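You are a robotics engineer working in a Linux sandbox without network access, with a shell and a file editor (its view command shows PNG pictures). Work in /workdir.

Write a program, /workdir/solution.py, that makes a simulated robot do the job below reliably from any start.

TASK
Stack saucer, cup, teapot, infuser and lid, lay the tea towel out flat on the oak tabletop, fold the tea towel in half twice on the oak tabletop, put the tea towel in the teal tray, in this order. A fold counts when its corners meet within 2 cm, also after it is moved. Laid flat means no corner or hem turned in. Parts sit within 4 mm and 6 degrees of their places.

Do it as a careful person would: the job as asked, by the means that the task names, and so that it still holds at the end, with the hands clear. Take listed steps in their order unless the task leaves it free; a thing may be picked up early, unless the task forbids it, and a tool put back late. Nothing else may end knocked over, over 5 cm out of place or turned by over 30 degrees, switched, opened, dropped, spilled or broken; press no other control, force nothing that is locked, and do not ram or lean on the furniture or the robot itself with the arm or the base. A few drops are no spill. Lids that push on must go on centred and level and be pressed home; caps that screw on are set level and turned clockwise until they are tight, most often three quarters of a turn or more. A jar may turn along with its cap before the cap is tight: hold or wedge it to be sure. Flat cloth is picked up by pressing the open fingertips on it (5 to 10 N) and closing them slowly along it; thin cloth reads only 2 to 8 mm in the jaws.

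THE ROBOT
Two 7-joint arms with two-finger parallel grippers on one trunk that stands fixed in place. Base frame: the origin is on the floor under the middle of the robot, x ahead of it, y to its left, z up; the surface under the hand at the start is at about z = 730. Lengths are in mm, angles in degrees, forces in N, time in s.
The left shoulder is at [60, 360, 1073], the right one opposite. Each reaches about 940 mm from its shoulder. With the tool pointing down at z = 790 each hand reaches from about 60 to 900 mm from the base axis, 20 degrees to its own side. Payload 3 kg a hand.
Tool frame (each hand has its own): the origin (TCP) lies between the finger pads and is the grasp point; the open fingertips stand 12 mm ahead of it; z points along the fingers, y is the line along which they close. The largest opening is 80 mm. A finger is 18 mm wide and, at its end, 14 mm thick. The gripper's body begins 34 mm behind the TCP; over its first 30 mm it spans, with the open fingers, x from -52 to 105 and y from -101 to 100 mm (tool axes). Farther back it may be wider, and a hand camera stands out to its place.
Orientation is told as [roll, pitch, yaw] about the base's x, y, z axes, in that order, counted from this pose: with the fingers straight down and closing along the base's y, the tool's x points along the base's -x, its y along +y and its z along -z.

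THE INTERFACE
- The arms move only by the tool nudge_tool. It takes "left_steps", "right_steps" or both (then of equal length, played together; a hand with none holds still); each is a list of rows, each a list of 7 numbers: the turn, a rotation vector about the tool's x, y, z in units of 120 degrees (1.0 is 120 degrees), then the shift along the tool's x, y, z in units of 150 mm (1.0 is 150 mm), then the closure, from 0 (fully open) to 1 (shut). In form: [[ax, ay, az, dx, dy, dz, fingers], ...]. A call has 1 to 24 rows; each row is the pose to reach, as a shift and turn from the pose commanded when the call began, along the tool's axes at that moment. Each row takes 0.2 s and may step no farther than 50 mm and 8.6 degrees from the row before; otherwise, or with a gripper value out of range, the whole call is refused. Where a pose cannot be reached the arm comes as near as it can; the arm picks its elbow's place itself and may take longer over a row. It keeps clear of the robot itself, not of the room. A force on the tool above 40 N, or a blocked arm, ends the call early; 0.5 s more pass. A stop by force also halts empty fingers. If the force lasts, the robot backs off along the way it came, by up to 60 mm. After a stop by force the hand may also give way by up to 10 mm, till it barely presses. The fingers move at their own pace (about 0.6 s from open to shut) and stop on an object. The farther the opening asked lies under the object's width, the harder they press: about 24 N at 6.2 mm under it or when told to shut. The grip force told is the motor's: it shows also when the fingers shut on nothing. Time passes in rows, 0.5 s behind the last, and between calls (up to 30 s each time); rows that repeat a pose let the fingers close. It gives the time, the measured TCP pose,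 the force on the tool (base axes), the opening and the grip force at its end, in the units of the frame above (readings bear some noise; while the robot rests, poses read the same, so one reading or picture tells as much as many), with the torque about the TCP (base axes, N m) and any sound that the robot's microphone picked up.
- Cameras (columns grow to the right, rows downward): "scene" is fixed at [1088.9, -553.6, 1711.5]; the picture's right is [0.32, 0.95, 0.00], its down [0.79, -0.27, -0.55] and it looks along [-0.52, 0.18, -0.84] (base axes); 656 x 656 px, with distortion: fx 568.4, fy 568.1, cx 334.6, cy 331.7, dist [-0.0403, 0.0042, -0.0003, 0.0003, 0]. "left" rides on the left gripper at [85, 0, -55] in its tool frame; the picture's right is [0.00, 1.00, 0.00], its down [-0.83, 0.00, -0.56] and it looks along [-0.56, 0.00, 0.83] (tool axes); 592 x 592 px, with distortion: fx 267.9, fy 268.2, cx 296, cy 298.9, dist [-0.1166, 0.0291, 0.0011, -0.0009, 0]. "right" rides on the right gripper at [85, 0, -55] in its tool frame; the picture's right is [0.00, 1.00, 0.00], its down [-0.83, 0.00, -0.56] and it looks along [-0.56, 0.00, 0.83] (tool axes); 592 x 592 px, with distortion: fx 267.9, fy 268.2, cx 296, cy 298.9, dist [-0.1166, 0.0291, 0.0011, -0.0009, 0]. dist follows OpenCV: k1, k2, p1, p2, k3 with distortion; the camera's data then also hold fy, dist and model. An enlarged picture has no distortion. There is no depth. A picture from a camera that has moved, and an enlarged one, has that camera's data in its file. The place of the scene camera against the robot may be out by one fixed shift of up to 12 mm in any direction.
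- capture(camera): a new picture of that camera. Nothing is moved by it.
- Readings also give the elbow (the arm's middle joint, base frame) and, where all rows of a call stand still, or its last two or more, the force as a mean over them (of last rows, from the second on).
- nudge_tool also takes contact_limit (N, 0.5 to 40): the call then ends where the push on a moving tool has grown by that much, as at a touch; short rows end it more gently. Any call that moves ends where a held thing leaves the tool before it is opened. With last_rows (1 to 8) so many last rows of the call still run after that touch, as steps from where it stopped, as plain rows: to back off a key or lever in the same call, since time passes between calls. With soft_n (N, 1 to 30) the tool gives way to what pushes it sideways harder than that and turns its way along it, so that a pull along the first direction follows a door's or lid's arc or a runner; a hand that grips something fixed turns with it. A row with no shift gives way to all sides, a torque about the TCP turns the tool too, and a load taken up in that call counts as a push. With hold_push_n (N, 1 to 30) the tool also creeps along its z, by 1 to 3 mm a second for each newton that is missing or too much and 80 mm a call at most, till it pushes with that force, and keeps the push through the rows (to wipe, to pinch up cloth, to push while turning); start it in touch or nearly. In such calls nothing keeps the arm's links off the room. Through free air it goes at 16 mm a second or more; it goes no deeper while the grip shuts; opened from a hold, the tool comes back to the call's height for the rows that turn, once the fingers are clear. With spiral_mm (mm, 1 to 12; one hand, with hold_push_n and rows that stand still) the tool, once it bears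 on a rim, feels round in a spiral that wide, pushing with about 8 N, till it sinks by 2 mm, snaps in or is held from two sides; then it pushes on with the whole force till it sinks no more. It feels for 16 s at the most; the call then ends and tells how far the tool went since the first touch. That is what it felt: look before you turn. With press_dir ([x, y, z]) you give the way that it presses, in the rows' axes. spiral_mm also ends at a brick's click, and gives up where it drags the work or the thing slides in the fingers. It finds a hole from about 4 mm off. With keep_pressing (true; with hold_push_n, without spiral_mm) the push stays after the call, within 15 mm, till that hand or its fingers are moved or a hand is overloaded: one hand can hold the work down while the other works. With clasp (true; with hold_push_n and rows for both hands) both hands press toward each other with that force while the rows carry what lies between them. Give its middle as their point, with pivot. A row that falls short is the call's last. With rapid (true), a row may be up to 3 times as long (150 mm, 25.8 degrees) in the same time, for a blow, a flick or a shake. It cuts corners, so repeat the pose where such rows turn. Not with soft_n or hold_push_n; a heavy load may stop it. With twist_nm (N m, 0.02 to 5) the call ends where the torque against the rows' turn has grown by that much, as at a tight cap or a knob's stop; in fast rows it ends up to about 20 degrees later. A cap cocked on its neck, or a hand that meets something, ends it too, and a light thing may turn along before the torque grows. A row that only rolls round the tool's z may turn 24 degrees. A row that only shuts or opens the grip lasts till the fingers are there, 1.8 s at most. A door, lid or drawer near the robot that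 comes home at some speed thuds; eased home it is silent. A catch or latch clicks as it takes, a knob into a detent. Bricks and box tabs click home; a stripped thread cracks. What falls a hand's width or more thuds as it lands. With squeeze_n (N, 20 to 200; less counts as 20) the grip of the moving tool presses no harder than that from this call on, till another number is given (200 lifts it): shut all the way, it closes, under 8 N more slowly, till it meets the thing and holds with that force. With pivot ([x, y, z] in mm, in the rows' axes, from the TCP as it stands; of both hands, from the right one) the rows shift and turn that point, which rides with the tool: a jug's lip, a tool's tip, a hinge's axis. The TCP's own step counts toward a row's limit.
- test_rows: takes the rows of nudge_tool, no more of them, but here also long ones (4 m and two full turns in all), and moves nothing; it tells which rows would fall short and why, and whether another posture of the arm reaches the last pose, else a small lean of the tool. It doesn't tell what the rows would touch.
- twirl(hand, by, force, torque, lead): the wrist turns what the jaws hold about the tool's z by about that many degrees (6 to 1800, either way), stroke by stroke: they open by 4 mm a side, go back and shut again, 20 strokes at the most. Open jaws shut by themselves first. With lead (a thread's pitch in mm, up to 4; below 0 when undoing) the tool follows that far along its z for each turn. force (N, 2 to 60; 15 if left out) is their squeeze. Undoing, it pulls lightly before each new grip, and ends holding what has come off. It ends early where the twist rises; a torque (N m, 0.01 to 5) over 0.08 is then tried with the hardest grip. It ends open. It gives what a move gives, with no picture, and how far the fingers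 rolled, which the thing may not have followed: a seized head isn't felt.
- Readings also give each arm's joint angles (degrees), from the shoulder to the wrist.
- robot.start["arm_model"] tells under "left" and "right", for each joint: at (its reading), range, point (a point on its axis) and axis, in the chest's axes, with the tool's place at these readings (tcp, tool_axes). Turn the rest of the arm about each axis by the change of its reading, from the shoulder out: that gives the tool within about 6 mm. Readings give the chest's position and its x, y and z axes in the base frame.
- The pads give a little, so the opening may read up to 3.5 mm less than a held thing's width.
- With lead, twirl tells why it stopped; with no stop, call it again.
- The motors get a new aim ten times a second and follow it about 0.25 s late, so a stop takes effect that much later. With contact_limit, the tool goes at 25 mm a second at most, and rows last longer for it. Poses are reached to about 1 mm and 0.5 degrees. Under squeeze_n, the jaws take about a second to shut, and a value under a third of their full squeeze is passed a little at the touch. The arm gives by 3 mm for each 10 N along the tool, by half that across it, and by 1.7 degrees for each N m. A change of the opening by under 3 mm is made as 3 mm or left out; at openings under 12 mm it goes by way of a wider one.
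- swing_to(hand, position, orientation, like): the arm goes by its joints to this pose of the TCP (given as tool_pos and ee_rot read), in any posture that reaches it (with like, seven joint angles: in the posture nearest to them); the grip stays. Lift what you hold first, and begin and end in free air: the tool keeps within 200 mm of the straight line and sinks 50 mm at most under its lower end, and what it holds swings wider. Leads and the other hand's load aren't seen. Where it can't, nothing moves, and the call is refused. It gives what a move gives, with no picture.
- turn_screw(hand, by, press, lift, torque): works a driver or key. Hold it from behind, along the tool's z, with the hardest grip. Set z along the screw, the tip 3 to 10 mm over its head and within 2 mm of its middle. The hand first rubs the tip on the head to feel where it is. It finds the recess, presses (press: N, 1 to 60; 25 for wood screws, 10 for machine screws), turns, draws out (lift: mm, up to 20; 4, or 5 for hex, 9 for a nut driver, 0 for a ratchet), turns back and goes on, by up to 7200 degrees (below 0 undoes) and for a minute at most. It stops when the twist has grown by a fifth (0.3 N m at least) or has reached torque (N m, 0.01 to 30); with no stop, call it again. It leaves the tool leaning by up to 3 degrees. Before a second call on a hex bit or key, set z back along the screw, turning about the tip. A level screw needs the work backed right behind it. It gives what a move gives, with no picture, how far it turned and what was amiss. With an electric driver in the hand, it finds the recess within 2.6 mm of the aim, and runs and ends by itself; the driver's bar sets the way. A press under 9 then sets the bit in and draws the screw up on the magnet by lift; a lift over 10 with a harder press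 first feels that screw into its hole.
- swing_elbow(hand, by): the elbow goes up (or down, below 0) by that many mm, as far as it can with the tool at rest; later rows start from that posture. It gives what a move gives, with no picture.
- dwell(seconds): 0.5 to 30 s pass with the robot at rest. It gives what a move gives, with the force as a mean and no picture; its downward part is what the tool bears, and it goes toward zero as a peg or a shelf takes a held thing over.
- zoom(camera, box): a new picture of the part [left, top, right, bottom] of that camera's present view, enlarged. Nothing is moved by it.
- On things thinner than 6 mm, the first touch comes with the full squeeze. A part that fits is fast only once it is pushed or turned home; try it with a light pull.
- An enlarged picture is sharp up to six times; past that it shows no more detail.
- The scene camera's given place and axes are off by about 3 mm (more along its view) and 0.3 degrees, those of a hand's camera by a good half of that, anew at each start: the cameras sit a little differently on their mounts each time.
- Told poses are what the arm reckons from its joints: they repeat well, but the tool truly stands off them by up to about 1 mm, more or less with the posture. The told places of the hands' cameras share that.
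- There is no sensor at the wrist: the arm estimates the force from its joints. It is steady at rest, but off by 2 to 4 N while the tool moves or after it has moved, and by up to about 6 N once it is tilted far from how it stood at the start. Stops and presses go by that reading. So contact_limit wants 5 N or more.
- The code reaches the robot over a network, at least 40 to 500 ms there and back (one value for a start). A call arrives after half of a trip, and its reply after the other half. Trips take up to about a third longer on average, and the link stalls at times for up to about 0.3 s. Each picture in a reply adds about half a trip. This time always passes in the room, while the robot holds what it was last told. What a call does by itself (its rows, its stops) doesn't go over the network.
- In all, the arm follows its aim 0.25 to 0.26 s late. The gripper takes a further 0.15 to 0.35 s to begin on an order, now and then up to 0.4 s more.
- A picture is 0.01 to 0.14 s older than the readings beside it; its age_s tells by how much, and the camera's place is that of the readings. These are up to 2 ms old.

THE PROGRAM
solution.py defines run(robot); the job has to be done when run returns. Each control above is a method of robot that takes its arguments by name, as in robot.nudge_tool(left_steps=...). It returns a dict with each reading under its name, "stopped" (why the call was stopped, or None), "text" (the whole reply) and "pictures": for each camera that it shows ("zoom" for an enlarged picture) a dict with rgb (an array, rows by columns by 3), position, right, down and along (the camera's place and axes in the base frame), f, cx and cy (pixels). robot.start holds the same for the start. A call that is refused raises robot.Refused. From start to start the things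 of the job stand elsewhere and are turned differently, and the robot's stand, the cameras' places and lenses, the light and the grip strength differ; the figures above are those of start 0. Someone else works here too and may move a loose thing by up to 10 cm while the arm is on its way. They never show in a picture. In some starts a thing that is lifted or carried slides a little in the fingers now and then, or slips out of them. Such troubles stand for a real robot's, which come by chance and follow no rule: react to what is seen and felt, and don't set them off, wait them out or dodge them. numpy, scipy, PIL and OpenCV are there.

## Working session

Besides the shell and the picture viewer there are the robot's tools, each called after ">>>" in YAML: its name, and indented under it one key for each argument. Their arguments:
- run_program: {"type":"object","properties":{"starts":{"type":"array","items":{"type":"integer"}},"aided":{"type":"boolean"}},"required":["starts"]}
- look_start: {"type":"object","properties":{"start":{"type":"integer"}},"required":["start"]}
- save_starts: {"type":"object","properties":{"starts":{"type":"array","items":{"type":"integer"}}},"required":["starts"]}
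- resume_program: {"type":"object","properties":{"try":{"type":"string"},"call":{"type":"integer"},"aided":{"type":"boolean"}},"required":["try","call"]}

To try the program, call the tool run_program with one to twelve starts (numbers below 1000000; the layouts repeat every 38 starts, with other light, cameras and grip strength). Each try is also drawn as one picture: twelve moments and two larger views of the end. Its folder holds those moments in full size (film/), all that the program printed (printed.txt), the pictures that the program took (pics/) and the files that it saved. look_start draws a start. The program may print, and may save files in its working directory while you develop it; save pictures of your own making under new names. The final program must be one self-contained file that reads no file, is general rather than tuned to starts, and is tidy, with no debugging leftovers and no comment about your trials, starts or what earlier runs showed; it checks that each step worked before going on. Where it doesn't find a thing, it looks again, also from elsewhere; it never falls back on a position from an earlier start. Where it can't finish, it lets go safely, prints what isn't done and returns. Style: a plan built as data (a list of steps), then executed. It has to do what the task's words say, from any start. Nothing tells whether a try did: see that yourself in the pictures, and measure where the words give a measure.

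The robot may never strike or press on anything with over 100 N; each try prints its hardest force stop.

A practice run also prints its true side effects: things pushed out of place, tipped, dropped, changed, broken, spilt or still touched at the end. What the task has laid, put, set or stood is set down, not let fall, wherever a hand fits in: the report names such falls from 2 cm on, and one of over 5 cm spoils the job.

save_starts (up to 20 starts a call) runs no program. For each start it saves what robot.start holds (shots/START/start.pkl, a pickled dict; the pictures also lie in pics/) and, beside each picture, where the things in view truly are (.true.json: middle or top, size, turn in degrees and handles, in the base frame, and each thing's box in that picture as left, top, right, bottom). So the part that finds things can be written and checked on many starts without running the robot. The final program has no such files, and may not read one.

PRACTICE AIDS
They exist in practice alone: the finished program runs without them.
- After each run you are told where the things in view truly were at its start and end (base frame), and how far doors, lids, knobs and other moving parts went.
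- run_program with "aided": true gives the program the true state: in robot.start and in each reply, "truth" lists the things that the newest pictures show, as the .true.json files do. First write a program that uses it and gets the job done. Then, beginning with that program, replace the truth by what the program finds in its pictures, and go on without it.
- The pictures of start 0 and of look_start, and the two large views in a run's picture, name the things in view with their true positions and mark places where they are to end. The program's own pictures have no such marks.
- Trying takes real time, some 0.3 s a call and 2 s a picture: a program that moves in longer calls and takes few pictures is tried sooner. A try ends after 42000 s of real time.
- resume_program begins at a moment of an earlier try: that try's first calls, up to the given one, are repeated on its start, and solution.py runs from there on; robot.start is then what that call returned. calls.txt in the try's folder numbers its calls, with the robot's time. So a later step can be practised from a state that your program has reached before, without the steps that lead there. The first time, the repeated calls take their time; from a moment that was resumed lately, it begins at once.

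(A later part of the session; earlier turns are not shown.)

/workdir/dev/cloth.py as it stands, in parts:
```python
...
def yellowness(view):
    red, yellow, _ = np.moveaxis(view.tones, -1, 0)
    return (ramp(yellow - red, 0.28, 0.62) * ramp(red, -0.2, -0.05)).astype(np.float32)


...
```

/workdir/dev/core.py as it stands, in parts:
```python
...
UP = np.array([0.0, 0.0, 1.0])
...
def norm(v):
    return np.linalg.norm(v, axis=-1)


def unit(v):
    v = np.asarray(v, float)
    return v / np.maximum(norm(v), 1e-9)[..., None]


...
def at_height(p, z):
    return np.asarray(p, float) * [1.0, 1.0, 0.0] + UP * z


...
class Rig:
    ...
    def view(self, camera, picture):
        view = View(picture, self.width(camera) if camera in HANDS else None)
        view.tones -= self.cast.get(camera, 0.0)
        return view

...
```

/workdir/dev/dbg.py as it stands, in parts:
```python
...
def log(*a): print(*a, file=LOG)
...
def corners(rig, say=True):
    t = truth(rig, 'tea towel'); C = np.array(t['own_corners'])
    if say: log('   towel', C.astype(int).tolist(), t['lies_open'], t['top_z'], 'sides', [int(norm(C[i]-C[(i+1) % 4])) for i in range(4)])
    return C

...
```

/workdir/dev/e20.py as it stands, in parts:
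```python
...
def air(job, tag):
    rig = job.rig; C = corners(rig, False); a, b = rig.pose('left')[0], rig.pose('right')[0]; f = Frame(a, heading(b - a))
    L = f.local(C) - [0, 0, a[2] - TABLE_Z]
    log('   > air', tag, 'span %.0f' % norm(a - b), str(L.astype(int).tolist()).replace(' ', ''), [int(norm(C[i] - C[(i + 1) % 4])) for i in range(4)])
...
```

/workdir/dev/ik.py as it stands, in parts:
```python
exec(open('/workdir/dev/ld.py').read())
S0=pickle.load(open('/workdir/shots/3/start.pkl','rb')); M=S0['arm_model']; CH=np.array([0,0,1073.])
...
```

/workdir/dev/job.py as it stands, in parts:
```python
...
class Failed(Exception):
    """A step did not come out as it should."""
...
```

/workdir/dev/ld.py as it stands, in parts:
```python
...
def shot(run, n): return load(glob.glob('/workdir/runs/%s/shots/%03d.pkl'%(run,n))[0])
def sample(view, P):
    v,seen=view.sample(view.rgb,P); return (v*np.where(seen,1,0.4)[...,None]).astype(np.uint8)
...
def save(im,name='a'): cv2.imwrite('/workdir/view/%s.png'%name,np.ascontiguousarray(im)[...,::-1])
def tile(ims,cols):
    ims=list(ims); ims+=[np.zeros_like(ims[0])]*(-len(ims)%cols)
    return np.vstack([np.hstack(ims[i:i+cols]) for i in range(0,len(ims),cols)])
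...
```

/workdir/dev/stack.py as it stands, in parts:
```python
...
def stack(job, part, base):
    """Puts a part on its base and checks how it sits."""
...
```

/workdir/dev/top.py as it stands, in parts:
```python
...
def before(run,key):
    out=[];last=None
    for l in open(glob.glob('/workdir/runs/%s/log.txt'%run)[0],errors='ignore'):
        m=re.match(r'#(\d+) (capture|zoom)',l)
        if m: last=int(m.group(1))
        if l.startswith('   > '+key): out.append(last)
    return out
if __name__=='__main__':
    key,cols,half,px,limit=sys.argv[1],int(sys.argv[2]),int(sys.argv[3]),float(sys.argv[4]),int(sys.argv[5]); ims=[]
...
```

>>> run_program:
  starts: [3,0,9,12,1,26]
  aided: true

```text
start 3: the program ran to its end; ended at 159 s after 87 calls; force stops 0; side effects: none; picture: runs/040_start3/film.png
truly, at the start (base frame, mm): blue-rimmed saucer middle [435.0, 180.0, 741.0], turned -90.0 degrees; wide teacup middle [570.0, 180.0, 759.0], turned 90.0 degrees; little teapot middle [658.0, 257.0, 770.0], turned -90.0 degrees; tea infuser middle [505.0, 303.0, 758.0], turned -90.0 degrees; teapot lid middle [418.0, 303.0, 748.0], turned -90.0 degrees; tea towel middle [617.0, -49.0, 748.0], its own corners [[552.0, -31.0, 731.0], [529.0, -118.0, 742.0], [539.0, -50.0, 770.0], [708.0, 47.0, 731.0]], 29% lying open; oak tabletop top [611.0, -50.0, 730.0], turned -90.0 degrees; basket top [537.0, -345.0, 734.0], turned -93.0 degrees; teal tray middle [537.0, -345.0, 747.0], turned -93.0 degrees; wooden tea tray middle [540.0, 228.0, 737.0], turned -90.0 degrees
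truly, at the end (base frame, mm): blue-rimmed saucer middle [435.0, 180.0, 741.0], turned -90.0 degrees; wide teacup middle [570.0, 180.0, 759.0], turned 90.0 degrees; little teapot middle [658.0, 257.0, 770.0], turned -90.0 degrees; tea infuser middle [505.0, 303.0, 758.0], turned -90.0 degrees; teapot lid middle [418.0, 303.0, 748.0], turned -90.0 degrees; tea towel middle [523.0, -59.0, 731.0], its own corners [[717.0, -199.0, 734.0], [721.0, 73.0, 731.0], [328.0, 83.0, 731.0], [320.0, -189.0, 730.0]], 99% lying open; oak tabletop top [611.0, -50.0, 730.0], turned -90.0 degrees; basket top [537.0, -345.0, 734.0], turned -93.0 degrees; teal tray middle [537.0, -345.0, 747.0], turned -93.0 degrees
truly, parts that move: coffee mill drawer slides from 0 (shut) to 70 (open) mm: -0 at the start, -0 to -0 on the way, -0 at the end

start 0: the program ran to its end; ended at 147 s after 81 calls; force stops 0; side effects: ts towel is still touched; picture: runs/040_start0/film.png
truly, at the start (base frame, mm): blue-rimmed saucer middle [385.0, -170.0, 741.0], turned -90.0 degrees; wide teacup middle [520.0, -170.0, 759.0], turned 90.0 degrees; little teapot middle [608.0, -93.0, 770.0], turned -90.0 degrees; tea infuser middle [455.0, -47.0, 758.0], turned -90.0 degrees; teapot lid middle [368.0, -47.0, 748.0], turned -90.0 degrees; tea towel middle [549.0, -422.0, 750.0], its own corners [[488.0, -400.0, 737.0], [448.0, -464.0, 731.0], [528.0, -448.0, 758.0], [670.0, -305.0, 731.0]], 26% lying open; oak tabletop top [561.0, -400.0, 730.0], turned -90.0 degrees; basket top [493.0, -701.0, 734.0], turned -92.0 degrees; wooden tea tray middle [490.0, -122.0, 737.0], turned -90.0 degrees; pepper mill middle [950.0, 110.0, 960.0], turned 0.0 degrees; coffee mill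 middle [990.0, -130.0, 982.0], turned 0.0 degrees; coffee mill drawer middle [990.0, -157.0, 944.0], slid to -0.0 (shut 0.0, open 70.0); teal tray middle [493.0, -701.0, 747.0], turned -92.0 degrees; coffee mill crank middle [1048.0, -130.0, 1088.0], turned to -0.0 degrees (shut 0.0, open 360.0)
truly, at the end (base frame, mm): blue-rimmed saucer middle [385.0, -170.0, 741.0], turned -90.0 degrees; wide teacup middle [520.0, -170.0, 759.0], turned 90.0 degrees; little teapot middle [608.0, -93.0, 770.0], turned -90.0 degrees; tea infuser middle [455.0, -47.0, 758.0], turned -90.0 degrees; teapot lid middle [368.0, -47.0, 748.0], turned -90.0 degrees; tea towel middle [386.0, -406.0, 717.0], its own corners [[276.0, -542.0, 642.0], [273.0, -273.0, 634.0], [565.0, -264.0, 732.0], [576.0, -541.0, 731.0]], 77% lying open; oak tabletop top [561.0, -400.0, 730.0], turned -90.0 degrees; basket top [493.0, -701.0, 734.0], turned -92.0 degrees; wooden tea tray middle [490.0, -122.0, 737.0], turned -90.0 degrees; teal tray middle [493.0, -701.0, 747.0], turned -92.0 degrees; lock cover middle [780.0, -578.0, 623.0], turned -90.0 degrees; cover board middle [740.0, -638.0, 607.0], turned -90.0 degrees
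truly, parts that move: coffee mill drawer slides from 0 (shut) to 70 (open) mm: -0 at the start, -0 to -0 on the way, -0 at the end; coffee mill crank turns from 0 (shut) to 360 (open) degrees: -0 at the start, -0 to -0 on the way, -0 at the end

start 9: the program ran to its end; ended at 166 s after 97 calls; force stops 0; side effects: ts towel is still touched; picture: runs/040_start9/film.png
truly, at the start (base frame, mm): blue-rimmed saucer middle [392.0, 81.0, 741.0], turned -45.0 degrees; wide teacup middle [488.0, 177.0, 759.0], turned 135.0 degrees; little teapot middle [496.0, 293.0, 770.0], turned -45.0 degrees; tea infuser middle [355.0, 218.0, 758.0], turned -45.0 degrees; teapot lid middle [293.0, 156.0, 748.0], turned -45.0 degrees; tea towel middle [660.0, 25.0, 748.0], its own corners [[592.0, -4.0, 736.0], [619.0, -82.0, 735.0], [700.0, -25.0, 761.0], [654.0, 120.0, 731.0]], 24% lying open; oak tabletop top [680.0, 43.0, 730.0], turned -45.0 degrees; basket top [825.0, -234.0, 734.0], turned -44.0 degrees; wooden tea tray middle [433.0, 190.0, 737.0], turned -45.0 degrees; teal tray middle [825.0, -234.0, 747.0], turned -44.0 degrees; coffee mill middle [792.0, 537.0, 982.0], turned 45.0 degrees; coffee mill drawer middle [811.0, 518.0, 944.0], slid to -0.0 (shut 0.0, open 70.0)
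truly, at the end (base frame, mm): blue-rimmed saucer middle [392.0, 81.0, 741.0], turned -45.0 degrees; wide teacup middle [488.0, 177.0, 759.0], turned 135.0 degrees; little teapot middle [496.0, 293.0, 770.0], turned -45.0 degrees; tea infuser middle [355.0, 218.0, 758.0], turned -45.0 degrees; teapot lid middle [293.0, 156.0, 748.0], turned -45.0 degrees; tea towel middle [795.0, 39.0, 1063.0], its own corners [[740.0, 36.0, 952.0], [638.0, 167.0, 1164.0], [844.0, 8.0, 889.0], [870.0, -42.0, 1036.0]], 17% lying open; oak tabletop top [680.0, 43.0, 730.0], turned -45.0 degrees
truly, parts that move: coffee mill drawer slides from 0 (shut) to 70 (open) mm: -0 at the start, -0 to -0 on the way, -0 at the end; coffee mill crank turns from 0 (shut) to 360 (open) degrees: -0 at the start, -0 to -0 on the way, -0 at the end

start 12: the program ran to its end; ended at 119 s after 73 calls; force stops 0; side effects: ts towel is still touched; picture: runs/040_start12/film.png
truly, at the start (base frame, mm): blue-rimmed saucer middle [392.0, 152.0, 741.0], turned -45.0 degrees; wide teacup middle [488.0, 248.0, 759.0], turned 135.0 degrees; little teapot middle [496.0, 364.0, 770.0], turned -45.0 degrees; tea infuser middle [355.0, 288.0, 758.0], turned -45.0 degrees; teapot lid middle [293.0, 227.0, 748.0], turned -45.0 degrees; tea towel middle [610.0, 62.0, 748.0], its own corners [[541.0, 33.0, 731.0], [546.0, -38.0, 731.0], [641.0, -14.0, 759.0], [624.0, 179.0, 752.0]], 24% lying open; oak tabletop top [680.0, 114.0, 730.0], turned -45.0 degrees; basket top [817.0, -166.0, 734.0], turned -47.0 degrees; wooden tea tray middle [433.0, 260.0, 737.0], turned -45.0 degrees; teal tray middle [817.0, -166.0, 747.0], turned -47.0 degrees; coffee mill middle [792.0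, 608.0, 982.0], turned 45.0 degrees; coffee mill drawer middle [811.0, 589.0, 944.0], slid to -0.0 (shut 0.0, open 70.0)
truly, at the end (base frame, mm): blue-rimmed saucer middle [392.0, 152.0, 741.0], turned -45.0 degrees; wide teacup middle [488.0, 248.0, 759.0], turned 135.0 degrees; little teapot middle [496.0, 364.0, 770.0], turned -45.0 degrees; tea infuser middle [355.0, 288.0, 758.0], turned -45.0 degrees; teapot lid middle [293.0, 227.0, 748.0], turned -45.0 degrees; tea towel middle [694.0, 84.0, 754.0], its own corners [[590.0, 172.0, 731.0], [556.0, 202.0, 793.0], [741.0, -70.0, 731.0], [824.0, -30.0, 731.0]], 26% lying open; oak tabletop top [680.0, 114.0, 730.0], turned -45.0 degrees; basket top [817.0, -166.0, 734.0], turned -47.0 degrees; wooden tea tray middle [433.0, 260.0, 737.0], turned -45.0 degrees; teal tray middle [817.0, -166.0, 747.0], turned -47.0 degrees; lock cover middle [960.0, 143.0, 623.0], turned -45.0 degrees
truly, parts that move: coffee mill drawer slides from 0 (shut) to 70 (open) mm: -0 at the start, -0 to -0 on the way, -0 at the end

start 1: the program ran to its end; ended at 162 s after 98 calls; force stops 1, the hardest at 44 N; side effects: none; picture: runs/040_start1/film.png
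truly, at the start (base frame, mm): blue-rimmed saucer middle [531.0, 170.0, 741.0], turned -88.0 degrees; wide teacup middle [665.0, 174.0, 759.0], turned 92.0 degrees; little teapot middle [751.0, 253.0, 770.0], turned -88.0 degrees; tea infuser middle [597.0, 295.0, 758.0], turned -88.0 degrees; teapot lid middle [510.0, 292.0, 748.0], turned -88.0 degrees; tea towel middle [680.0, -69.0, 749.0], its own corners [[616.0, -49.0, 731.0], [600.0, -128.0, 740.0], [612.0, -90.0, 790.0], [763.0, 44.0, 731.0]], 27% lying open; oak tabletop top [711.0, -50.0, 730.0], turned -90.0 degrees; basket top [643.0, -353.0, 734.0], turned -91.0 degrees; wooden tea tray middle [634.0, 221.0, 737.0], turned -88.0 degrees; teal tray middle [643.0, -353.0, 747.0], turned -91.0 degrees
truly, at the end (base frame, mm): blue-rimmed saucer middle [531.0, 170.0, 741.0], turned -88.0 degrees; wide teacup middle [665.0, 174.0, 759.0], turned 92.0 degrees; little teapot middle [751.0, 253.0, 770.0], turned -88.0 degrees; tea infuser middle [597.0, 295.0, 758.0], turned -88.0 degrees; teapot lid middle [510.0, 292.0, 748.0], turned -88.0 degrees; tea towel middle [536.0, -106.0, 717.0], its own corners [[431.0, -233.0, 634.0], [412.0, 31.0, 633.0], [716.0, 30.0, 733.0], [719.0, -247.0, 732.0]], 75% lying open; oak tabletop top [711.0, -50.0, 730.0], turned -90.0 degrees; basket top [643.0, -353.0, 734.0], turned -91.0 degrees; teal tray middle [643.0, -353.0, 747.0], turned -91.0 degrees

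start 26: the program ran to its end; ended at 121 s after 70 calls; force stops 0; side effects: ts towel is still touched; picture: runs/040_start26/film.png
truly, at the start (base frame, mm): blue-rimmed saucer middle [332.0, 182.0, 741.0], turned -91.0 degrees; wide teacup middle [467.0, 179.0, 759.0], turned 89.0 degrees; little teapot middle [556.0, 253.0, 770.0], turned -91.0 degrees; tea infuser middle [405.0, 304.0, 758.0], turned -91.0 degrees; teapot lid middle [318.0, 306.0, 748.0], turned -91.0 degrees; tea towel middle [415.0, -70.0, 750.0], its own corners [[339.0, -57.0, 732.0], [306.0, -119.0, 733.0], [409.0, -115.0, 754.0], [488.0, 39.0, 731.0]], 23% lying open; oak tabletop top [511.0, -50.0, 730.0], turned -90.0 degrees; basket top [436.0, -351.0, 734.0], turned -90.0 degrees; teal tray middle [436.0, -351.0, 747.0], turned -90.0 degrees; wooden tea tray middle [438.0, 228.0, 737.0], turned -91.0 degrees; cover board middle [690.0, -288.0, 607.0], turned -90.0 degrees; coffee mill middle [940.0, 220.0, 982.0], turned 0.0 degrees; coffee mill drawer middle [940.0, 193.0, 944.0], slid to -0.0 (shut 0.0, open 70.0); pepper mill middle [900.0, 460.0, 960.0], turned 0.0 degrees
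truly, at the end (base frame, mm): blue-rimmed saucer middle [332.0, 182.0, 741.0], turned -91.0 degrees; wide teacup middle [467.0, 179.0, 759.0], turned 89.0 degrees; little teapot middle [556.0, 253.0, 770.0], turned -91.0 degrees; tea infuser middle [405.0, 304.0, 758.0], turned -91.0 degrees; teapot lid middle [318.0, 306.0, 748.0], turned -91.0 degrees; tea towel middle [414.0, -110.0, 1401.0], its own corners [[422.0, -46.0, 1488.0], [366.0, -80.0, 1499.0], [506.0, -126.0, 1253.0], [408.0, -93.0, 1195.0]], 8% lying open; oak tabletop top [511.0, -50.0, 730.0], turned -90.0 degrees; basket top [436.0, -351.0, 734.0], turned -90.0 degrees
truly, parts that move: coffee mill drawer slides from 0 (shut) to 70 (open) mm: -0 at the start, -0 to -0 on the way, -0 at the end
```

```bash
cd /workdir; cat > dev/s.sh <<'E'
#!/bin/bash
# compact log: dev/s.sh RUN starts...
r=$1; shift
for s in "$@"; do echo "== $s"; grep -a "   > \|STOP\|Error" /workdir/runs/${r}_start$s/log.txt | grep -av "> convey\|> look\|> reach 0\|changed by as much\|> TRUE\|> station [a-z]* 0" | sed 's/^   > //; s/\.0\b//g; s/, /,/g; s/TRUE\[.*\]\] /T/; s/^\(#[0-9]*\).*STOP/\1 STOP/' | cut -c1-${W:-150}; done
E
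chmod +x dev/s.sh; dev/s.sh 040 3 0 9 12 1 26
```

```text
== 3
STATE 0 8.00
flat [22.2,6,0] -15.51 [171.9,183.6] [0.9,32.6,31.3,16.3] 25.26 T0.29
pinch (8.60) T0.29
lowest [539.9,-150.3,1187.5] LOW3[548,-162,1215] next+19 length 356.14
air 0.00 1.80 l:c1@33 r:c3@13 sides[59,275,108,277] 
level l:c1@34 r:c3@11 sides[52,261,264,298]
choose hand the towel over 4.94 305.00 ((l [-100,65,630] -89) (r [-100,-185,630] 90))
lowest [528.9,-21.1,1151.5] LOW1[577,-42,1109] next+96 length 433.71
air 0.00 2.90 l:c1@64 r:c3@11 sides[128,242,267,374] 
level l:c1@61 r:c3@12 sides[169,390,261,374]
choose hang the towel by its  14.18 22.65 ((l [110,180,105] -90) (r [110,-260,105] 89))
stretch 446.13 T0.22
crown l:c1@58 r:c3@12 sides[155,378,249,382]
tips [-40,-120,0] (([-49,-127] 94) ([179,104] 12) ([80,110] 86) ([47,100] 67)) T0.42
reach 1 23.50 ((l [-22.9,-110.2] -216.72 10.00))
pinch (2.90) T0.4
choose spread the towel 39.60 15.15 ((l [-367,99,28] 161) (r [-367,-135,28] 78))
stretch 259.76 T0.1
edge l:c2@31 r:c3@11 sides[269,336,249,368]
laid outline(77% sure 1.00) T0.79
STATE 1 158.60
flat [-91,-11.3,0] -1.03 [400.8,272.9] [5.7,3.9,4.6,7.8] 7.00 T0.99
== 0
STATE 0 7.20
flat [13,-9.2,0] -36.89 [119.5,215.7] [13,24.5,24.2,20.2] 18.18 T0.26
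pinch (2.70) T0.26
lowest [555,-352.5,1145.5] LOW1[547,-366,1143] next+80 length 435.02
air 0.00 2.10 l:c1@27 r:c3@33 sides[128,226,207,323] 
level l:c1@26 r:c3@32 sides[214,395,206,306]
choose hand the towel over 9.51 240.45 ((l [-60,225,630] -90) (r [-60,-25,630] 90))
lowest [451.6,-369.2,1058.5] LOW3[452,-365,1055] next+70 length 434.07
air 0.00 1.90 l:c1@26 r:c3@24 sides[177,344,64,220] 
level l:c1@27 r:c3@24 sides[218,391,260,342]
choose hang the towel by its  21.12 30.18 ((l [53,152,105] -75) (r [166,-272,105] 105))
stretch 473.31 T0.25
crown l:c1@26 r:c3@24 sides[231,390,274,359]
tips [-55.6,-21.5,0] (([-17,-139] 92) ([187,-160] 109) ([102,262] 24) ([50,187] 53) ([41,140] 35) ([-36,32] 94)) T0.43
pinch (2.50) T0.42
choose spread the towel 38.00 8.55 
choose spread the towel 39.02 5.03 
choose spread the towel 41.02 8.55 
choose spread the towel 44.49 10.76 ((l [-342,99,28] 7) (r [-342,-135,28] 75))
choose spread the towel 46.45 5.91 
choose spread the towel 47.30 3.59 
choose spread the towel 47.44 8.55 
choose spread the towel 49.56 13.62 ((l [-342,84,28] 7) (r [-342,-150,28] 75))
choose spread the towel 50.59 10.76 ((l [-342,99,28] 7) (r [-342,-135,28] 45))
choose spread the towel 52.84 19.99 ((l [-342,84,28] -82) (r [-342,-150,28] 105))
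choose spread the towel 57.41 23.76 ((l [-330,69,28] -82) (r [-330,-165,28] 135))
choose spread the towel 60.14 18.14 ((l [-342,69,28] -52) (r [-342,-165,28] 45))
choose spread the towel 64.60 11.85 ((l [-342,99,28] -22) (r [-342,-135,28] 75))
stretch 229.23 T0.09
edge l:c1@22 r:c0@19 sides[236,355,218,350]
laid outline(81% sure 1.00) T0.84
FAILED the way of the left hand was barred 145.50
== 9
STATE 0 8.50
flat [-10.4,11.3,0] -24.10 [153.3,186.2] [7.8,57.9,31.4,10.3] 52.66 T0.24
pinch (8.10) T0.25
lowest [629.9,-151.6,1190.5] LOW3[630,-107,1179] next+83 length 354.26
air 0.00 2.60 l:c1@36 r:c3@55 sides[59,266,115,343] 
level l:c1@48 r:c3@55 sides[123,275,193,344]
choose hand the towel over 5.34 221.36 ((l [-31,2,630] -150) (r [-248,-122,630] 30))
lowest [608.9,41.2,1157.5] LOW1[621,30,1152] next+50 length 425.10
air 0.00 0.00 l:c1@37 r:c3@56 sides[63,272,155,353] 
FAILED the hanging corner was not gripped 81.20
lowest [624.1,2.4,1148.5] LOW1[634,0,1143] next+70 length 428.77
air 0.00 1.90 l:c1@21 r:c3@53 sides[110,312,166,387] 
level l:c1@20 r:c3@53 sides[266,392,190,390]
choose hand the towel over 8.81 194.52 ((l [-19,75,630] -130) (r [-180,-115,630] 50))
lowest [658.2,-117.3,1103.5] LOW3[652,-115,1098] next+109 length 434.64
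air 0.00 1.90 l:c1@19 r:c3@28 sides[259,319,157,189] 
level l:c1@20 r:c3@26 sides[264,371,261,382]
choose hang the towel by its  14.37 36.00 ((l [-10,120,105] -90) (r [-9,-319,105] 90))
stretch 465.50 T0.25
crown l:c1@20 r:c3@25 sides[237,390,259,373]
tips [-160,-20,0] (([-96,-53] 135) ([-43,-132] 120) ([35,-120] 96) ([36,-24] 53) ([20,-70] 0) ([36,13] 137) ([39,82] 122) ([67,207] 22) ([26,169] 85) 
pinch (3.00) T0.33
choose spread the towel 28.28 14.69 ((l [-342,65,28] -74) (r [-342,-169,28] 54))
stretch 303.68 T0.16
FAILED the hands did not have a short edge of the towel 165.90
== 12
STATE 0 5.40
flat [-87.3,14.2,0] -18.73 [146.9,138.2] [5.3,6.7,19.6,15.2] 50.32 T0.24
pinch (4.80) T0.24
lowest [618.7,-79.3,1163.5] LOW3[615,-82,1162] next+68 length 379.52
air 0.00 1.90 l:c1@21 r:c3@25 sides[122,291,96,306] 
level l:c1@20 r:c3@25 sides[132,299,268,344]
choose hand the towel over 7.01 210.37 ((l [-31,2,630] -149) (r [-248,-122,630] 30))
lowest [637.2,133.8,1172.5] LOW1[670,107,1142] next+87 length 413.52
air 0.00 2.60 l:c1@58 r:c3@25 sides[144,212,247,353] 
level l:c1@54 r:c3@25 sides[157,382,262,375]
choose hand the towel over 7.62 165.34 ((l [20,115,630] -130) (r [-140,-75,630] 50))
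lowest [599.4,-77.6,1133.5] LOW3[576,-46,1117] next+42 length 408.27
air 0.00 1.90 l:c1@56 r:c3@53 sides[143,327,78,276] 
level l:c1@54 r:c3@40 sides[151,385,188,376]
choose hang the towel by its  17.82 36.00 ((l [-10,120,105] -89) (r [-9,-319,105] 90))
stretch 426.82 T0.17
crown l:c1@52 r:c3@36 sides[149,385,201,376]
tips [-160,-20,0] (([-87,-172] 92) ([-31,-215] 50) ([28,-56] 69) ([48,31] 138) ([78,184] 33) ([17,151] 110)) T0.26
FAILED the hands do not get to the towel 119.30
== 1
STATE 0 5.90
flat [-18.8,-5.7,0] 1.60 [165.8,185.1] [9.8,55.6,21.8,10.5] 46.57 T0.27
pinch (3.90) T0.28
lowest [638,-120.4,1190.5] LOW3[645,-115,1186] next+46 length 347.41
air 0.00 1.80 l:c1@20 r:c3@26 sides[155,276,92,181] 
level l:c1@23 r:c3@25 sides[159,285,272,333]
choose hand the towel over 5.46 254.20 ((l [-57,97,630] -109) (r [-142,-137,630] 70))
lowest [522.1,-73,1175.5] LOW1[510,-101,1141] next+106 length 408.85
air 0.00 0.00 l:c1@61 r:c3@26 sides[137,198,260,338] 
FAILED the hanging corner was not gripped 72.00
lowest [507.6,-107.7,1133.5] LOW1[509,-111,1124] next+110 length 446.64
air 0.00 1.80 l:c1@21 r:c3@26 sides[134,238,262,360] 
level l:c1@22 r:c3@25 sides[269,378,271,366]
choose hang the towel by its  14.94 56.48 ((l [29,52,105] -75) (r [142,-372,105] 105))
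stretch 455.91 T0.29
crown l:c1@22 r:c3@24 sides[258,382,265,372]
tips [-79.6,-121.5,0] (([-75,-78] 93) ([83,-243] 99) ([137,-234] 58) ([74,151] 46) ([10,87] 102)) T0.4
pinch (2.40) T0.39
choose spread the towel 20.50 23.66 ((l [-330,60,28] -78) (r [-330,-174,28] 70))
stretch 235.62 T0.12
edge l:c1@20 r:c0@31 sides[262,332,260,321]
laid outline(80% sure 1.00) T0.81
#93 STOP stopped in row 8 (right hand): the force on the tool passed its limit at 44 N (the readings are from after the stop); the commanded pose is n
STATE 2 162.20
flat [-138.6,-59.1,0] -0.28 [290.7,269.9] [4.4,1,1.1,3.6] 2.77 T0.75
== 26
STATE 0 6.30
flat [-72.1,-24.3,0] 21.89 [211.8,127.9] [30.9,20.4,72,9] 58.81 T0.23
pinch (4.90) T0.22
station left 1 4.92 [-80,-20,345]
lowest [488,-190.5,1199.5] LOW3[445,-91,1199] next+60 length 357.29
air 0.00 0.00 l:c1@43 r:c2@86 sides[66,277,124,300] 
FAILED the hanging corner was not gripped 56.30
lowest [425.2,-114.6,1184.5] LOW3[394,-84,1190] next+45 length 351.02
air 0.00 0.00 l:c1@44 r:c3@56 sides[68,305,100,290] 
FAILED the hanging corner was not gripped 78.00
lowest [421.8,-146.2,1178.5] LOW3[438,-72,1191] next+54 length 361.95
air 0.00 0.00 l:c1@43 r:c2@57 sides[64,284,122,315] 
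FAILED the hanging corner was not gripped 100.00
lowest [452.3,-197.6,1187.5] LOW3[409,-93,1195] next+58 length 371.53
air 0.00 0.00 l:c1@40 r:c2@99 sides[66,286,118,297] 
FAILED the hanging corner was not gripped 120.60
```

```bash
cd /workdir; cat > dev/air.py <<'E'
# triples of looks at the hanging towel: python dev/air.py RUN:start:k ...
exec(open('/workdir/dev/ld.py').read())
import re
def triples(run):
    out=[];last=[]
    for l in open('/workdir/runs/%s/log.txt'%run,errors='ignore'):
        m=re.match(r'#(\d+) (capture|zoom)',l)
        if m: n=int(m.group(1))
        if l.startswith('   > look'): last.append(n)
        if l.startswith('   > lowest'): out.append((last,np.array(eval(re.search(r'\[.*?\]',l).group(0))))); last=[]
    return out
def side(v,c,C,tip,half=130,px=1.0):
    d=unit(at_height(c-v.origin,0)); r=np.cross(d,UP); x=np.arange(-half,half,px); z=np.arange(half*1.6,-half*0.4,-px)
    im=np.ascontiguousarray(sample(v,c+x[None,:,None]*r+z[:,None,None]*UP))
    for i,p in enumerate(list(C)+[tip]):
        g=v.origin+(p-v.origin)*((c-v.origin)@d)/((p-v.origin)@d); q=(int(((g-c)@r+half)/px),int((half*1.6-(g-c)[2])/px))
        cv2.circle(im,q,3,(255,0,0) if i<4 else (0,0,255),1); 
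        if i<4: cv2.putText(im,str(i),(q[0]+4,q[1]),0,0.4,(255,0,0),1)
    return im
if __name__=='__main__':
    ims=[]
    for a in sys.argv[1:]:
        r,s,k=a.split(':'); run='%s_start%s'%(r,s); ns,tip=triples(run)[int(k)]
        for n in ns:
            v,d=shot(run,n); C=np.array(d['truth']['tea towel']['own_corners']); im=side(v,tip,C,tip); cv2.putText(im,a[4:],(3,14),0,0.5,(0,0,255),1); ims.append(im)
    save(tile(ims,6))
E
python dev/air.py 040:26:0 040:26:2 040:9:0 040:9:1 040:3:0 040:3:1 040:1:1 040:12:2
```

```text
(no output)
```

View /workdir/view/a.png

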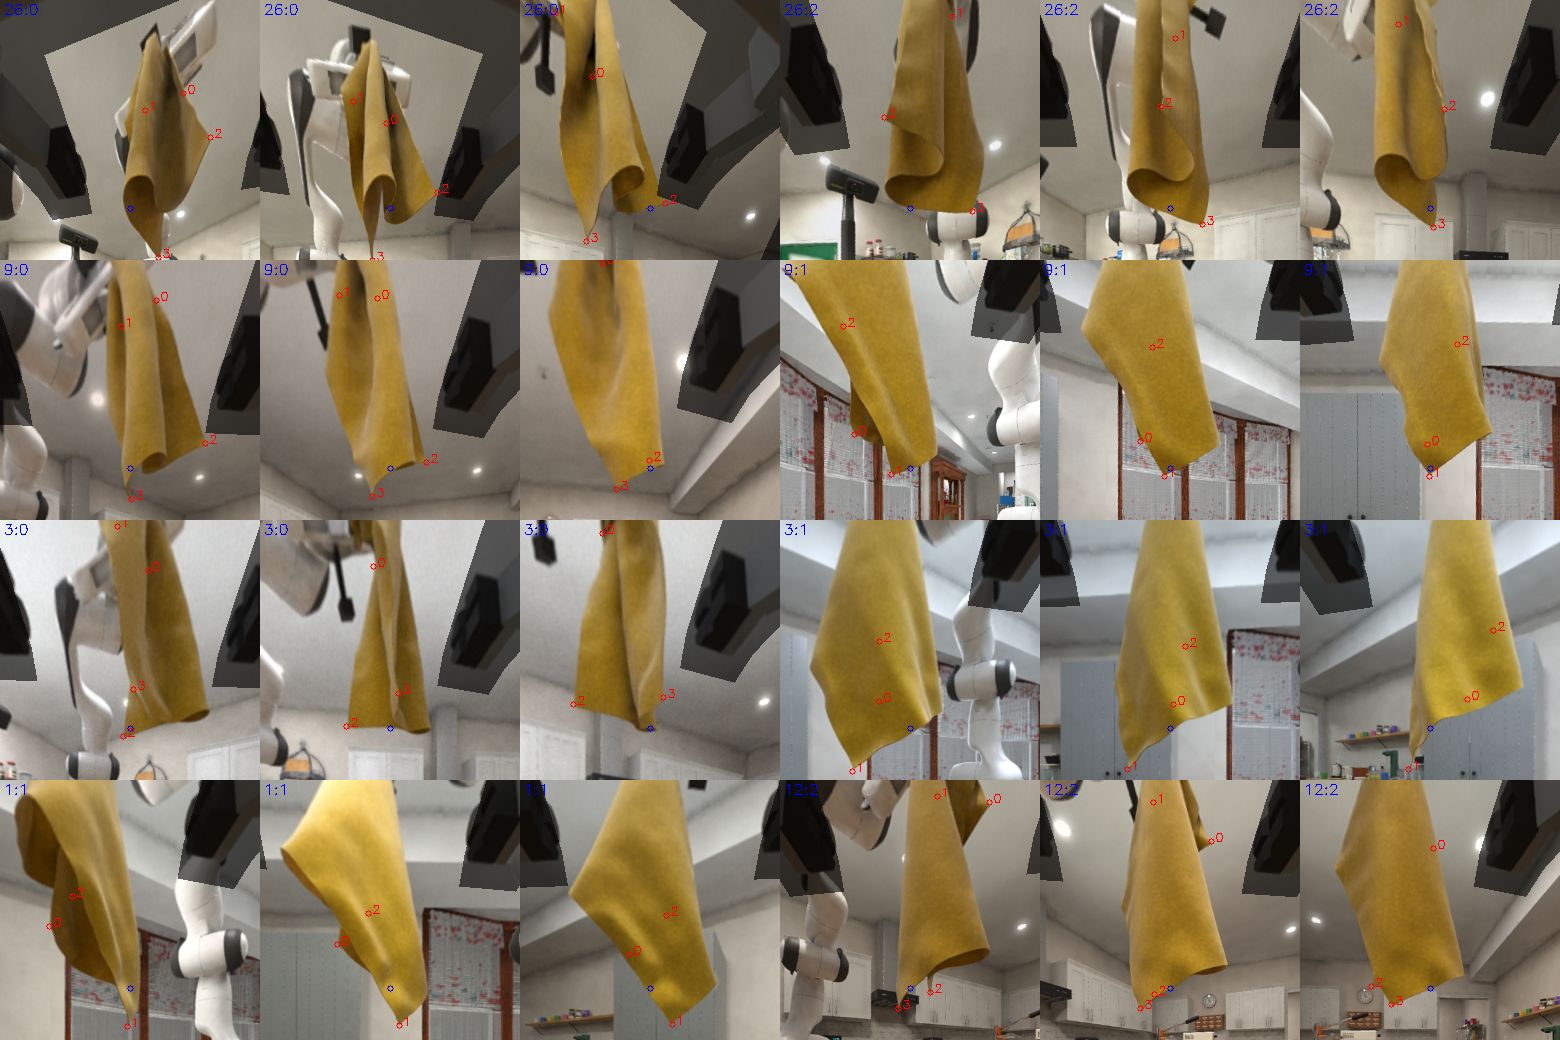

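```bash
cd /workdir; python - <<'E'
exec(open('/workdir/dev/air.py').read().split("if __name__")[0])
for s in (3,0,9,12,1,26):
    run='040_start%d'%s
    for k,(ns,tip) in enumerate(triples(run)):
        V=[shot(run,n) for n in ns]; C=np.array([d['truth']['tea towel']['own_corners'] for v,d in V]); i=np.argmin(C[-1,:,2])
        print(s,k,'moves',(C[:2,i]-C[2,i]).astype(int).tolist(),'t',[round(d['reading']['time_s']-V[0][1]['reading']['time_s'],1) for v,d in V][1:],'cam dz',int(V[1][0].origin[2]-C[2,i,2]),'dist',int(norm(V[1][0].origin-C[2,i])), 'err',(tip-C[2,i]).astype(int))
E
grep -a -A14 "> laid" runs/040_start0/log.txt | cut -c1-220; grep -a -A14 "> laid" runs/040_start1/log.txt | cut -c1-260; grep -a -B3 -A3 "> tips" runs/040_start12/log.txt | cut -c1-420
```

```text
3 0 moves [[1, 1, 0], [-1, 0, -1]] t [1.8, 3.6] cam dz -139 dist 231 err [ -8  11 -27]
3 1 moves [[3, -4, -1], [2, 0, 0]] t [1.9, 3.8] cam dz 5 dist 219 err [-48  20  42]
0 0 moves [[0, -3, 0], [1, 0, 0]] t [2.0, 4.0] cam dz -22 dist 343 err [ 8 13  2]
0 1 moves [[-3, 1, 0], [-1, 0, 0]] t [2.1, 4.2] cam dz -29 dist 209 err [ 0 -4  3]
9 0 moves [[-2, 1, 1], [0, 0, 0]] t [1.7, 3.4] cam dz -103 dist 257 err [  0 -44  11]
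9 1 moves [[5, 0, 0], [-2, -2, -1]] t [1.7, 4.1] cam dz -34 dist 220 err [-12  11   5]
9 2 moves [[-2, 1, 0], [1, 0, 0]] t [1.5, 3.2] cam dz -25 dist 252 err [-9  2  5]
9 3 moves [[4, 1, 0], [2, 1, 0]] t [1.6, 3.2] cam dz -23 dist 240 err [ 6 -2  5]
12 0 moves [[1, 0, 1], [1, 0, 1]] t [1.5, 3.1] cam dz -86 dist 207 err [3 2 1]
12 1 moves [[-3, 9, 1], [-3, -2, 0]] t [1.6, 3.2] cam dz -25 dist 235 err [-32  26  30]
12 2 moves [[5, -11, 1], [-1, 0, 0]] t [2.3, 3.9] cam dz -41 dist 216 err [ 23 -31  16]
1 0 moves [[1, 2, -1], [1, 0, 0]] t [1.7, 3.3] cam dz -110 dist 275 err [-7 -5  4]
1 1 moves [[0, 1, -1], [1, 2, 0]] t [1.6, 3.2] cam dz -26 dist 229 err [12 28 34]
1 2 moves [[-3, 0, 0], [0, 1, 1]] t [1.6, 3.3] cam dz -10 dist 239 err [-1  3  9]
26 0 moves [[0, 0, 0], [0, 0, 0]] t [2.0, 4.0] cam dz -124 dist 280 err [ 43 -99   0]
26 1 moves [[1, -2, 0], [0, -1, 0]] t [2.2, 4.4] cam dz -115 dist 285 err [ 31 -30  -5]
26 2 moves [[1, 3, 0], [0, 2, 0]] t [2.2, 4.2] cam dz -115 dist 284 err [-16 -74 -12]
26 3 moves [[-2, 0, 0], [-3, 0, 0]] t [2.1, 4.1] cam dz -119 dist 275 err [  43 -104   -7]
   > laid outline(81% sure 1.00) TRUE[[-309,-106,-74],[-361,98,24],[4,136,2],[15,-140,1]] 0.84
   > reach 0 8.15 ((r [-11.8, -3.8] 0.00 0.08))
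#75 nudge_tool R[17] [547.6, -405.9, 802.9] [-0.3, 0.1, 0.0] F[-0.5, -0.6, -1.0] w80.0/0 t=138.3 real=46 
#76 nudge_tool R[2] [548.0, -406.4, 751.8] [-0.3, 0.2, 0.1] F[0.5, 0.2, -1.0] w80.0/0 t=139.4 real=13 
#77 nudge_tool R[7] [547.9, -406.0, 744.1] [-0.1, 0.0, 0.2] F[0.37, 0.53, 1.32] w80.0/0 t=141.6 real=20 
#78 nudge_tool L[1] [221.0, -310.8, 755.9] [-18.7, -7.9, -21.1] F[-0.06, 1.2, 1.07] w49.6/0 t=143.2 real=16 
#79 nudge_tool L[3] [220.4, -309.9, 845.6] [-18.6, -7.9, -21.1] F[-0.1, 0.0, -1.0] w49.6/0 t=144.6 real=13 
#80 nudge_tool L[21] [220.3, -309.3, 868.2] [-18.7, -7.9, -21.1] F[0.2, -0.2, 0.4] w49.6/0 t=145.5 real=9  left hand out of reach, approached as far as the arm can: row 1 (row 1: the arm would meet the other arm; short b
   > FAILED the way of the left hand was barred 145.50
#81 nudge_tool L[21] [220.3, -309.4, 868.3] [-18.7, -7.9, -21.1] F[0.4, -0.2, 0.2] w79.6/0 t=147.1 real=15  left hand out of reach, approached as far as the arm can: row 1 (row 1: the arm would meet the other arm; short 
Traceback (most recent call last):
  File "solution.py", line 1941, in run
    job.outline = see_towel(job); note('STATE', it, job.rig.reading['time_s'])
                  ~~~~~~~~~^^^^^
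  File "solution.py", line 1164, in see_towel
   > laid outline(80% sure 1.00) TRUE[[-283,-155,-93],[-332,80,29],[5,80,3],[8,-197,2]] 0.81
#87 nudge_tool R[13] [700.4, -111.2, 804.9] [0.0, -10.1, 0.2] F[0.3, -0.6, 0.0] w80.1/0 t=144.5 real=26 
#88 nudge_tool R[2] [700.6, -110.9, 752.8] [0.0, -10.0, 0.2] F[0.1, 0.7, 2.4] w80.1/0 t=145.5 real=9 
#89 nudge_tool R[7] [700.6, -110.7, 750.1] [0.0, -10.1, 0.2] F[0.21, 1.38, 2.23] w80.1/0 t=147.6 real=16 
#90 nudge_tool L[1] [381.7, 11.2, 757.7] [-3.6, -19.3, -78.5] F[1.48, 0.07, 0.6] w50.4/0 t=149.2 real=10 
#91 nudge_tool L[3] [381.6, 10.9, 848.0] [-3.5, -19.2, -78.5] F[2.2, -0.7, -0.5] w50.4/0 t=150.4 real=10 
#92 nudge_tool L[20] [286.7, 630.2, 1093.2] [0.3, 0.0, 50.0] F[-0.1, 0.3, -0.4] w79.8/0 t=155.2 real=27 
#93 nudge_tool R[11] [764.0, -99.7, 743.7] [0.0, -10.0, 0.2] F[0.0, -0.1, 0.6] w80.1/0 t=157.3 real=9 STOP stopped in row 8 (right hand): the force on the tool passed its limit at 44 N (the readings are from after the stop); the commanded pose is now the measu
#94 nudge_tool R[1] [764.2, -99.7, 743.6] [0.0, -10.1, 0.2] F[-0.25, -0.06, 0.69] w80.1/0 t=158.1 real=3  stops so far: 1, the hardest at 44 N
#95 nudge_tool R[3] [763.9, -99.8, 832.6] [0.0, -10.0, 0.3] F[0.4, -0.3, 0.0] w80.1/0 t=159.4 real=3  stops so far: 1, the hardest at 44 N
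#97 nudge_tool R[9] [681.2, -135.4, 1082.7] [0.0, 16.9, -39.7] F[1.2, -0.9, -0.4] w80.1/0 t=162.2 real=6  stops so far: 1, the hardest at 44 N
#98 capture right real=2 
   > TRUE[[-280,-183,-96],[-299,81,-97],[5,80,3],[8,-197,2]] 0.75 outline(74% sure 1.00)
   > STATE 2 162.20
#70 nudge_tool R[3] [892.4, -113.5, 927.3] [-25.2, 13.2, 132.3] F[0.8, -0.5, 1.6] w49.9/0 t=116.3 real=16 
#72 nudge_tool R[11] [519.0, -38.1, 991.6] [0.6, 17.5, -159.5] F[1.2, -0.9, 1.2] w80.0/0 t=119.3 real=32 
#73 capture right real=2 
   > tips [-160.0, -20.0, 0.0] (([-87.0, -172.0] 92) ([-31.0, -215.0] 50) ([28.0, -56.0] 69) ([48.0, 31.0] 138) ([78.0, 184.0] 33) ([17.0, 151.0] 110)) TRUE[[-23,105,1],[-25,150,63],[-87,-173,1],[0,-204,1]] 0.26
   > FAILED the hands do not get to the towel 119.30
```

```bash
cd /workdir; for s in 3 0 9 12 1 26; do grep -a -B2 "> pinch" runs/040_start$s/log.txt | grep nudge | sed 's/.*F\(\[[^]]*\]\) \(w[0-9./]*\) t=\([0-9.]*\).*/\1 \2 \3/' | tr '\n' ' '; echo; done; grep -a "nudge_tool" runs/040_start3/log.txt | sed 's/\(#[0-9]*\) nudge_tool \([LR]\[[0-9]*\]\).* t=\([0-9.]*\) real=\([0-9]*\).*/\1\2 \3/' | tr '\n' ' '
cat > /tmp/t1.py <<'E'
exec(open('/workdir/dev/air.py').read().split("if __name__")[0])
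def lower_tips(view, guess):
    """Rays to the pointed places along the hanging towel's lower outline, and the angle at each."""
    ahead = unit(at_height(guess - view.origin, 0.0))
    points = guess + np.arange(-200.0, 200.0)[None, :, None] * np.cross(ahead, UP) + np.arange(-130.0, 330.0)[:, None, None] * UP
    values, seen = view.sample(yellowness(view), points)
    labels = ndimage.label(seen & (values > 0.4), np.ones((3, 3)))[0]
    sizes = np.bincount(labels.ravel(), minlength=2)[1:]
    if sizes.max() < 1500:
        raise Failed("the hanging towel was not seen")
    mask = (labels == np.argmax(sizes) + 1).astype(np.uint8)
    rim = max(cv2.findContours(mask, cv2.RETR_EXTERNAL, cv2.CHAIN_APPROX_NONE)[0], key=len)[:, 0]
    a, b = (unit(np.roll(rim, way * 14, 0) - rim) for way in (1, -1))
    angle = np.degrees(np.arccos(np.clip(np.sum(a * b, -1), -1, 1)))
    height = rim[:, 1] + angle / 4.0
    chosen = np.flatnonzero((height == ndimage.minimum_filter1d(height, 41, mode="wrap")) & (rim[:, 1] < rim[:, 1].min() + 70))
    return [(unit(points[rim[i, 1], rim[i, 0]] - view.origin), angle[i]) for i in chosen[np.argsort(height[chosen])][:4]]
def lowest_point(views, guess):
    options = []
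    for tips in product(*(lower_tips(view, guess) for view in views)):
        across = [np.eye(3) - np.outer(ray, ray) for ray, _ in tips]
        point = np.linalg.solve(sum(across), sum(x @ view.origin for x, view in zip(across, views)))
        miss = max(norm(x @ (point - view.origin)) for x, view in zip(across, views))
        angle = max(angle for _, angle in tips)
        options.append((point[2] + 8.0 * miss + angle / 4, point, miss, angle))
    return min(options, key=lambda o: o[0])[1:]
for s in (3,0,9,12,1,26):
    run='040_start%d'%s
    for k,(ns,tip) in enumerate(triples(run)):
        V=[shot(run,n) for n in ns]; C=np.array(V[2][1]['truth']['tea towel']['own_corners']); i=np.argmin(C[:,2])
        g=at_height(V[1][0].origin+unit(at_height(V[1][0].axes[2],0))*277,V[1][0].origin[2])
        p,miss,ang=lowest_point([v for v,d in V],g); print(s,k,'err',(p-C[i]).astype(int),'nearest',int(norm(C-p).min()),'miss %.1f ang %d'%(miss,ang),'dz',int(p[2]-g[2]))
E
echo; python /tmp/t1.py
```

```text
[-1.64, 1.41, 7.79] w12.2/23 23.6 [-1.6, 0.8, 3.6] w8.6/23 25.3 [-1.66, 1.16, 8.05] w2.9/8 110.7 [-1.8, 0.6, 0.5] w2.9/7 111.6 
[-0.83, -0.79, 8.45] w2.9/9 20.8 [-0.9, 0.1, -0.4] w2.7/9 21.7 [-0.42, -0.43, 8.55] w2.7/5 111.8 [-1.0, -0.5, -0.1] w2.5/5 112.8 
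[-0.01, -0.43, 8.54] w8.9/14 28.1 [0.8, -0.2, 0.9] w8.1/11 28.9 [-0.24, 1.83, 8.48] w3.0/6 158.6 [1.7, 1.4, 1.0] w3.0/6 159.4 
[-1.88, -0.46, 8.56] w6.7/14 26.1 [-0.2, 0.5, 0.0] w4.8/34 27.4 
[-0.55, 0.68, 7.79] w4.2/34 22.9 [0.8, -1.2, 1.0] w3.9/33 23.8 [-0.72, -0.27, 7.87] w2.4/35 121.5 [0.1, 0.5, -0.3] w2.4/34 122.3 
[-1.34, -2.13, 8.11] w4.9/42 25.9 [0.6, -2.4, 3.8] w4.9/42 26.9 
#1L[1] 1.3 #2L[3] 2.6 #3L[13] 6.1 #5R[5] 8.0 #7R[19] 14.1 #9L[21] 19.2 #10L[2] 20.3 #11L[11] 23.6 #12L[1] 25.3 #14L[21] 31.4 #15L[2] 32.5 #17R[21] 37.6 #18R[4] 39.1 #20R[4] 40.9 #22R[4] 42.7 #25R[9] 46.1 #26R[5] 48.7 #28L[13] 52.2 #30L[2] 53.7 #31L[1] 55.2 #32L[3] 56.4 #34R[11] 59.6 #36L[13] 63.8 #38L[4] 65.7 #40L[4] 67.6 #43L[10] 71.3 #44L[5] 75.0 #46L[15] 79.2 #48L[9] 82.7 #49L[7] 85.7 #50L[14] 89.2 #52R[4] 90.9 #53L[1] 92.4 #54L[3] 93.7 #56L[17] 98.1 #60L[9] 101.3 #61L[2] 102.4 #62L[11] 110.7 #63L[1] 111.6 #65L[14] 116.4 #66L[6] 118.8 #67L[21] 123.7 #68L[3] 124.9 #69R[1] 126.8 #70R[3] 128.1 #72R[9] 130.9 #75R[13] 134.8 #76R[2] 135.9 #77R[7] 138.1 #78L[1] 140.4 #79L[3] 141.8 #80L[21] 146.8 #81L[13] 150.1 #82R[14] 153.6 #83R[1] 154.5 #84R[3] 155.8 #86R[9] 158.6 
3 0 err [ 0 45  0] nearest 45 miss 3.1 ang 37 dz 139
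3 1 err [-65  38  44] nearest 87 miss 13.9 ang 103 dz 39
0 0 err [ 1 -4  0] nearest 5 miss 4.4 ang 98 dz 23
0 1 err [-3  0  0] nearest 3 miss 0.7 ang 91 dz 30
9 0 err [ 34 -33  31] nearest 57 miss 2.4 ang 109 dz 134
9 1 err [ 1 -3  3] nearest 4 miss 1.9 ang 100 dz 38
9 2 err [-2  3  2] nearest 4 miss 0.9 ang 96 dz 28
9 3 err [4 0 2] nearest 4 miss 1.1 ang 102 dz 25
12 0 err [26 16 11] nearest 33 miss 2.2 ang 117 dz 97
12 1 err [-8  5 35] nearest 36 miss 8.6 ang 82 dz 60
12 2 err [ 7  8 12] nearest 16 miss 16.1 ang 92 dz 53
1 0 err [ 8 11  8] nearest 16 miss 3.2 ang 90 dz 118
1 1 err [ 7 -1 17] nearest 19 miss 29.3 ang 87 dz 44
1 2 err [0 5 5] nearest 7 miss 3.3 ang 92 dz 15
26 0 err [ 31 -52   4] nearest 61 miss 28.0 ang 118 dz 128
26 1 err [0 0 2] nearest 2 miss 0.6 ang 105 dz 117
26 2 err [-1  2  2] nearest 4 miss 1.3 ang 109 dz 118
26 3 err [ 23 -47  -7] nearest 53 miss 30.3 ang 121 dz 112
```

```bash
cd /workdir; grep -a -B3 "> pinch" runs/040_start0/log.txt | head -4 | cut -c1-60; python - <<'E'
exec(open('/workdir/dev/air.py').read().split("if __name__")[0])
ims=[]
for s,k in ((3,1),(1,1),(26,0),(12,1)):
    run='040_start%d'%s; ns,tip=triples(run)[k]
    for n in ns:
        v,d=shot(run,n); C=np.array(d['truth']['tea towel']['own_corners']); ims.append(side(v,tip,C,tip)); 
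    for n in ns:
        v,d=shot(run,n); t=v.tones; v.rgb=np.clip(np.stack([(t[...,1]-t[...,0])*250,yellowness(v)*255,(t[...,0]+0.3)*300],-1),0,255).astype(np.uint8); ims.append(side(v,tip,C,tip))
    print(d['cast'])
save(tile(ims,6))
E
```

```text
#7 nudge_tool R[2] [655.6, -333.4, 751.4] [0.1, 0.0, 1.2] F[
#8 nudge_tool R[11] [657.5, -333.0, 744.0] [0.0, -0.1, 1.1] 
#9 nudge_tool R[1] [656.3, -332.8, 747.7] [0.0, 0.1, 1.1] F[
   > pinch (2.70) TRUE[[-73,0,7],[-113,-64,1],[-29,-40,36],[
None
None
[0.06962162 0.10319798 0.        ]
None
```

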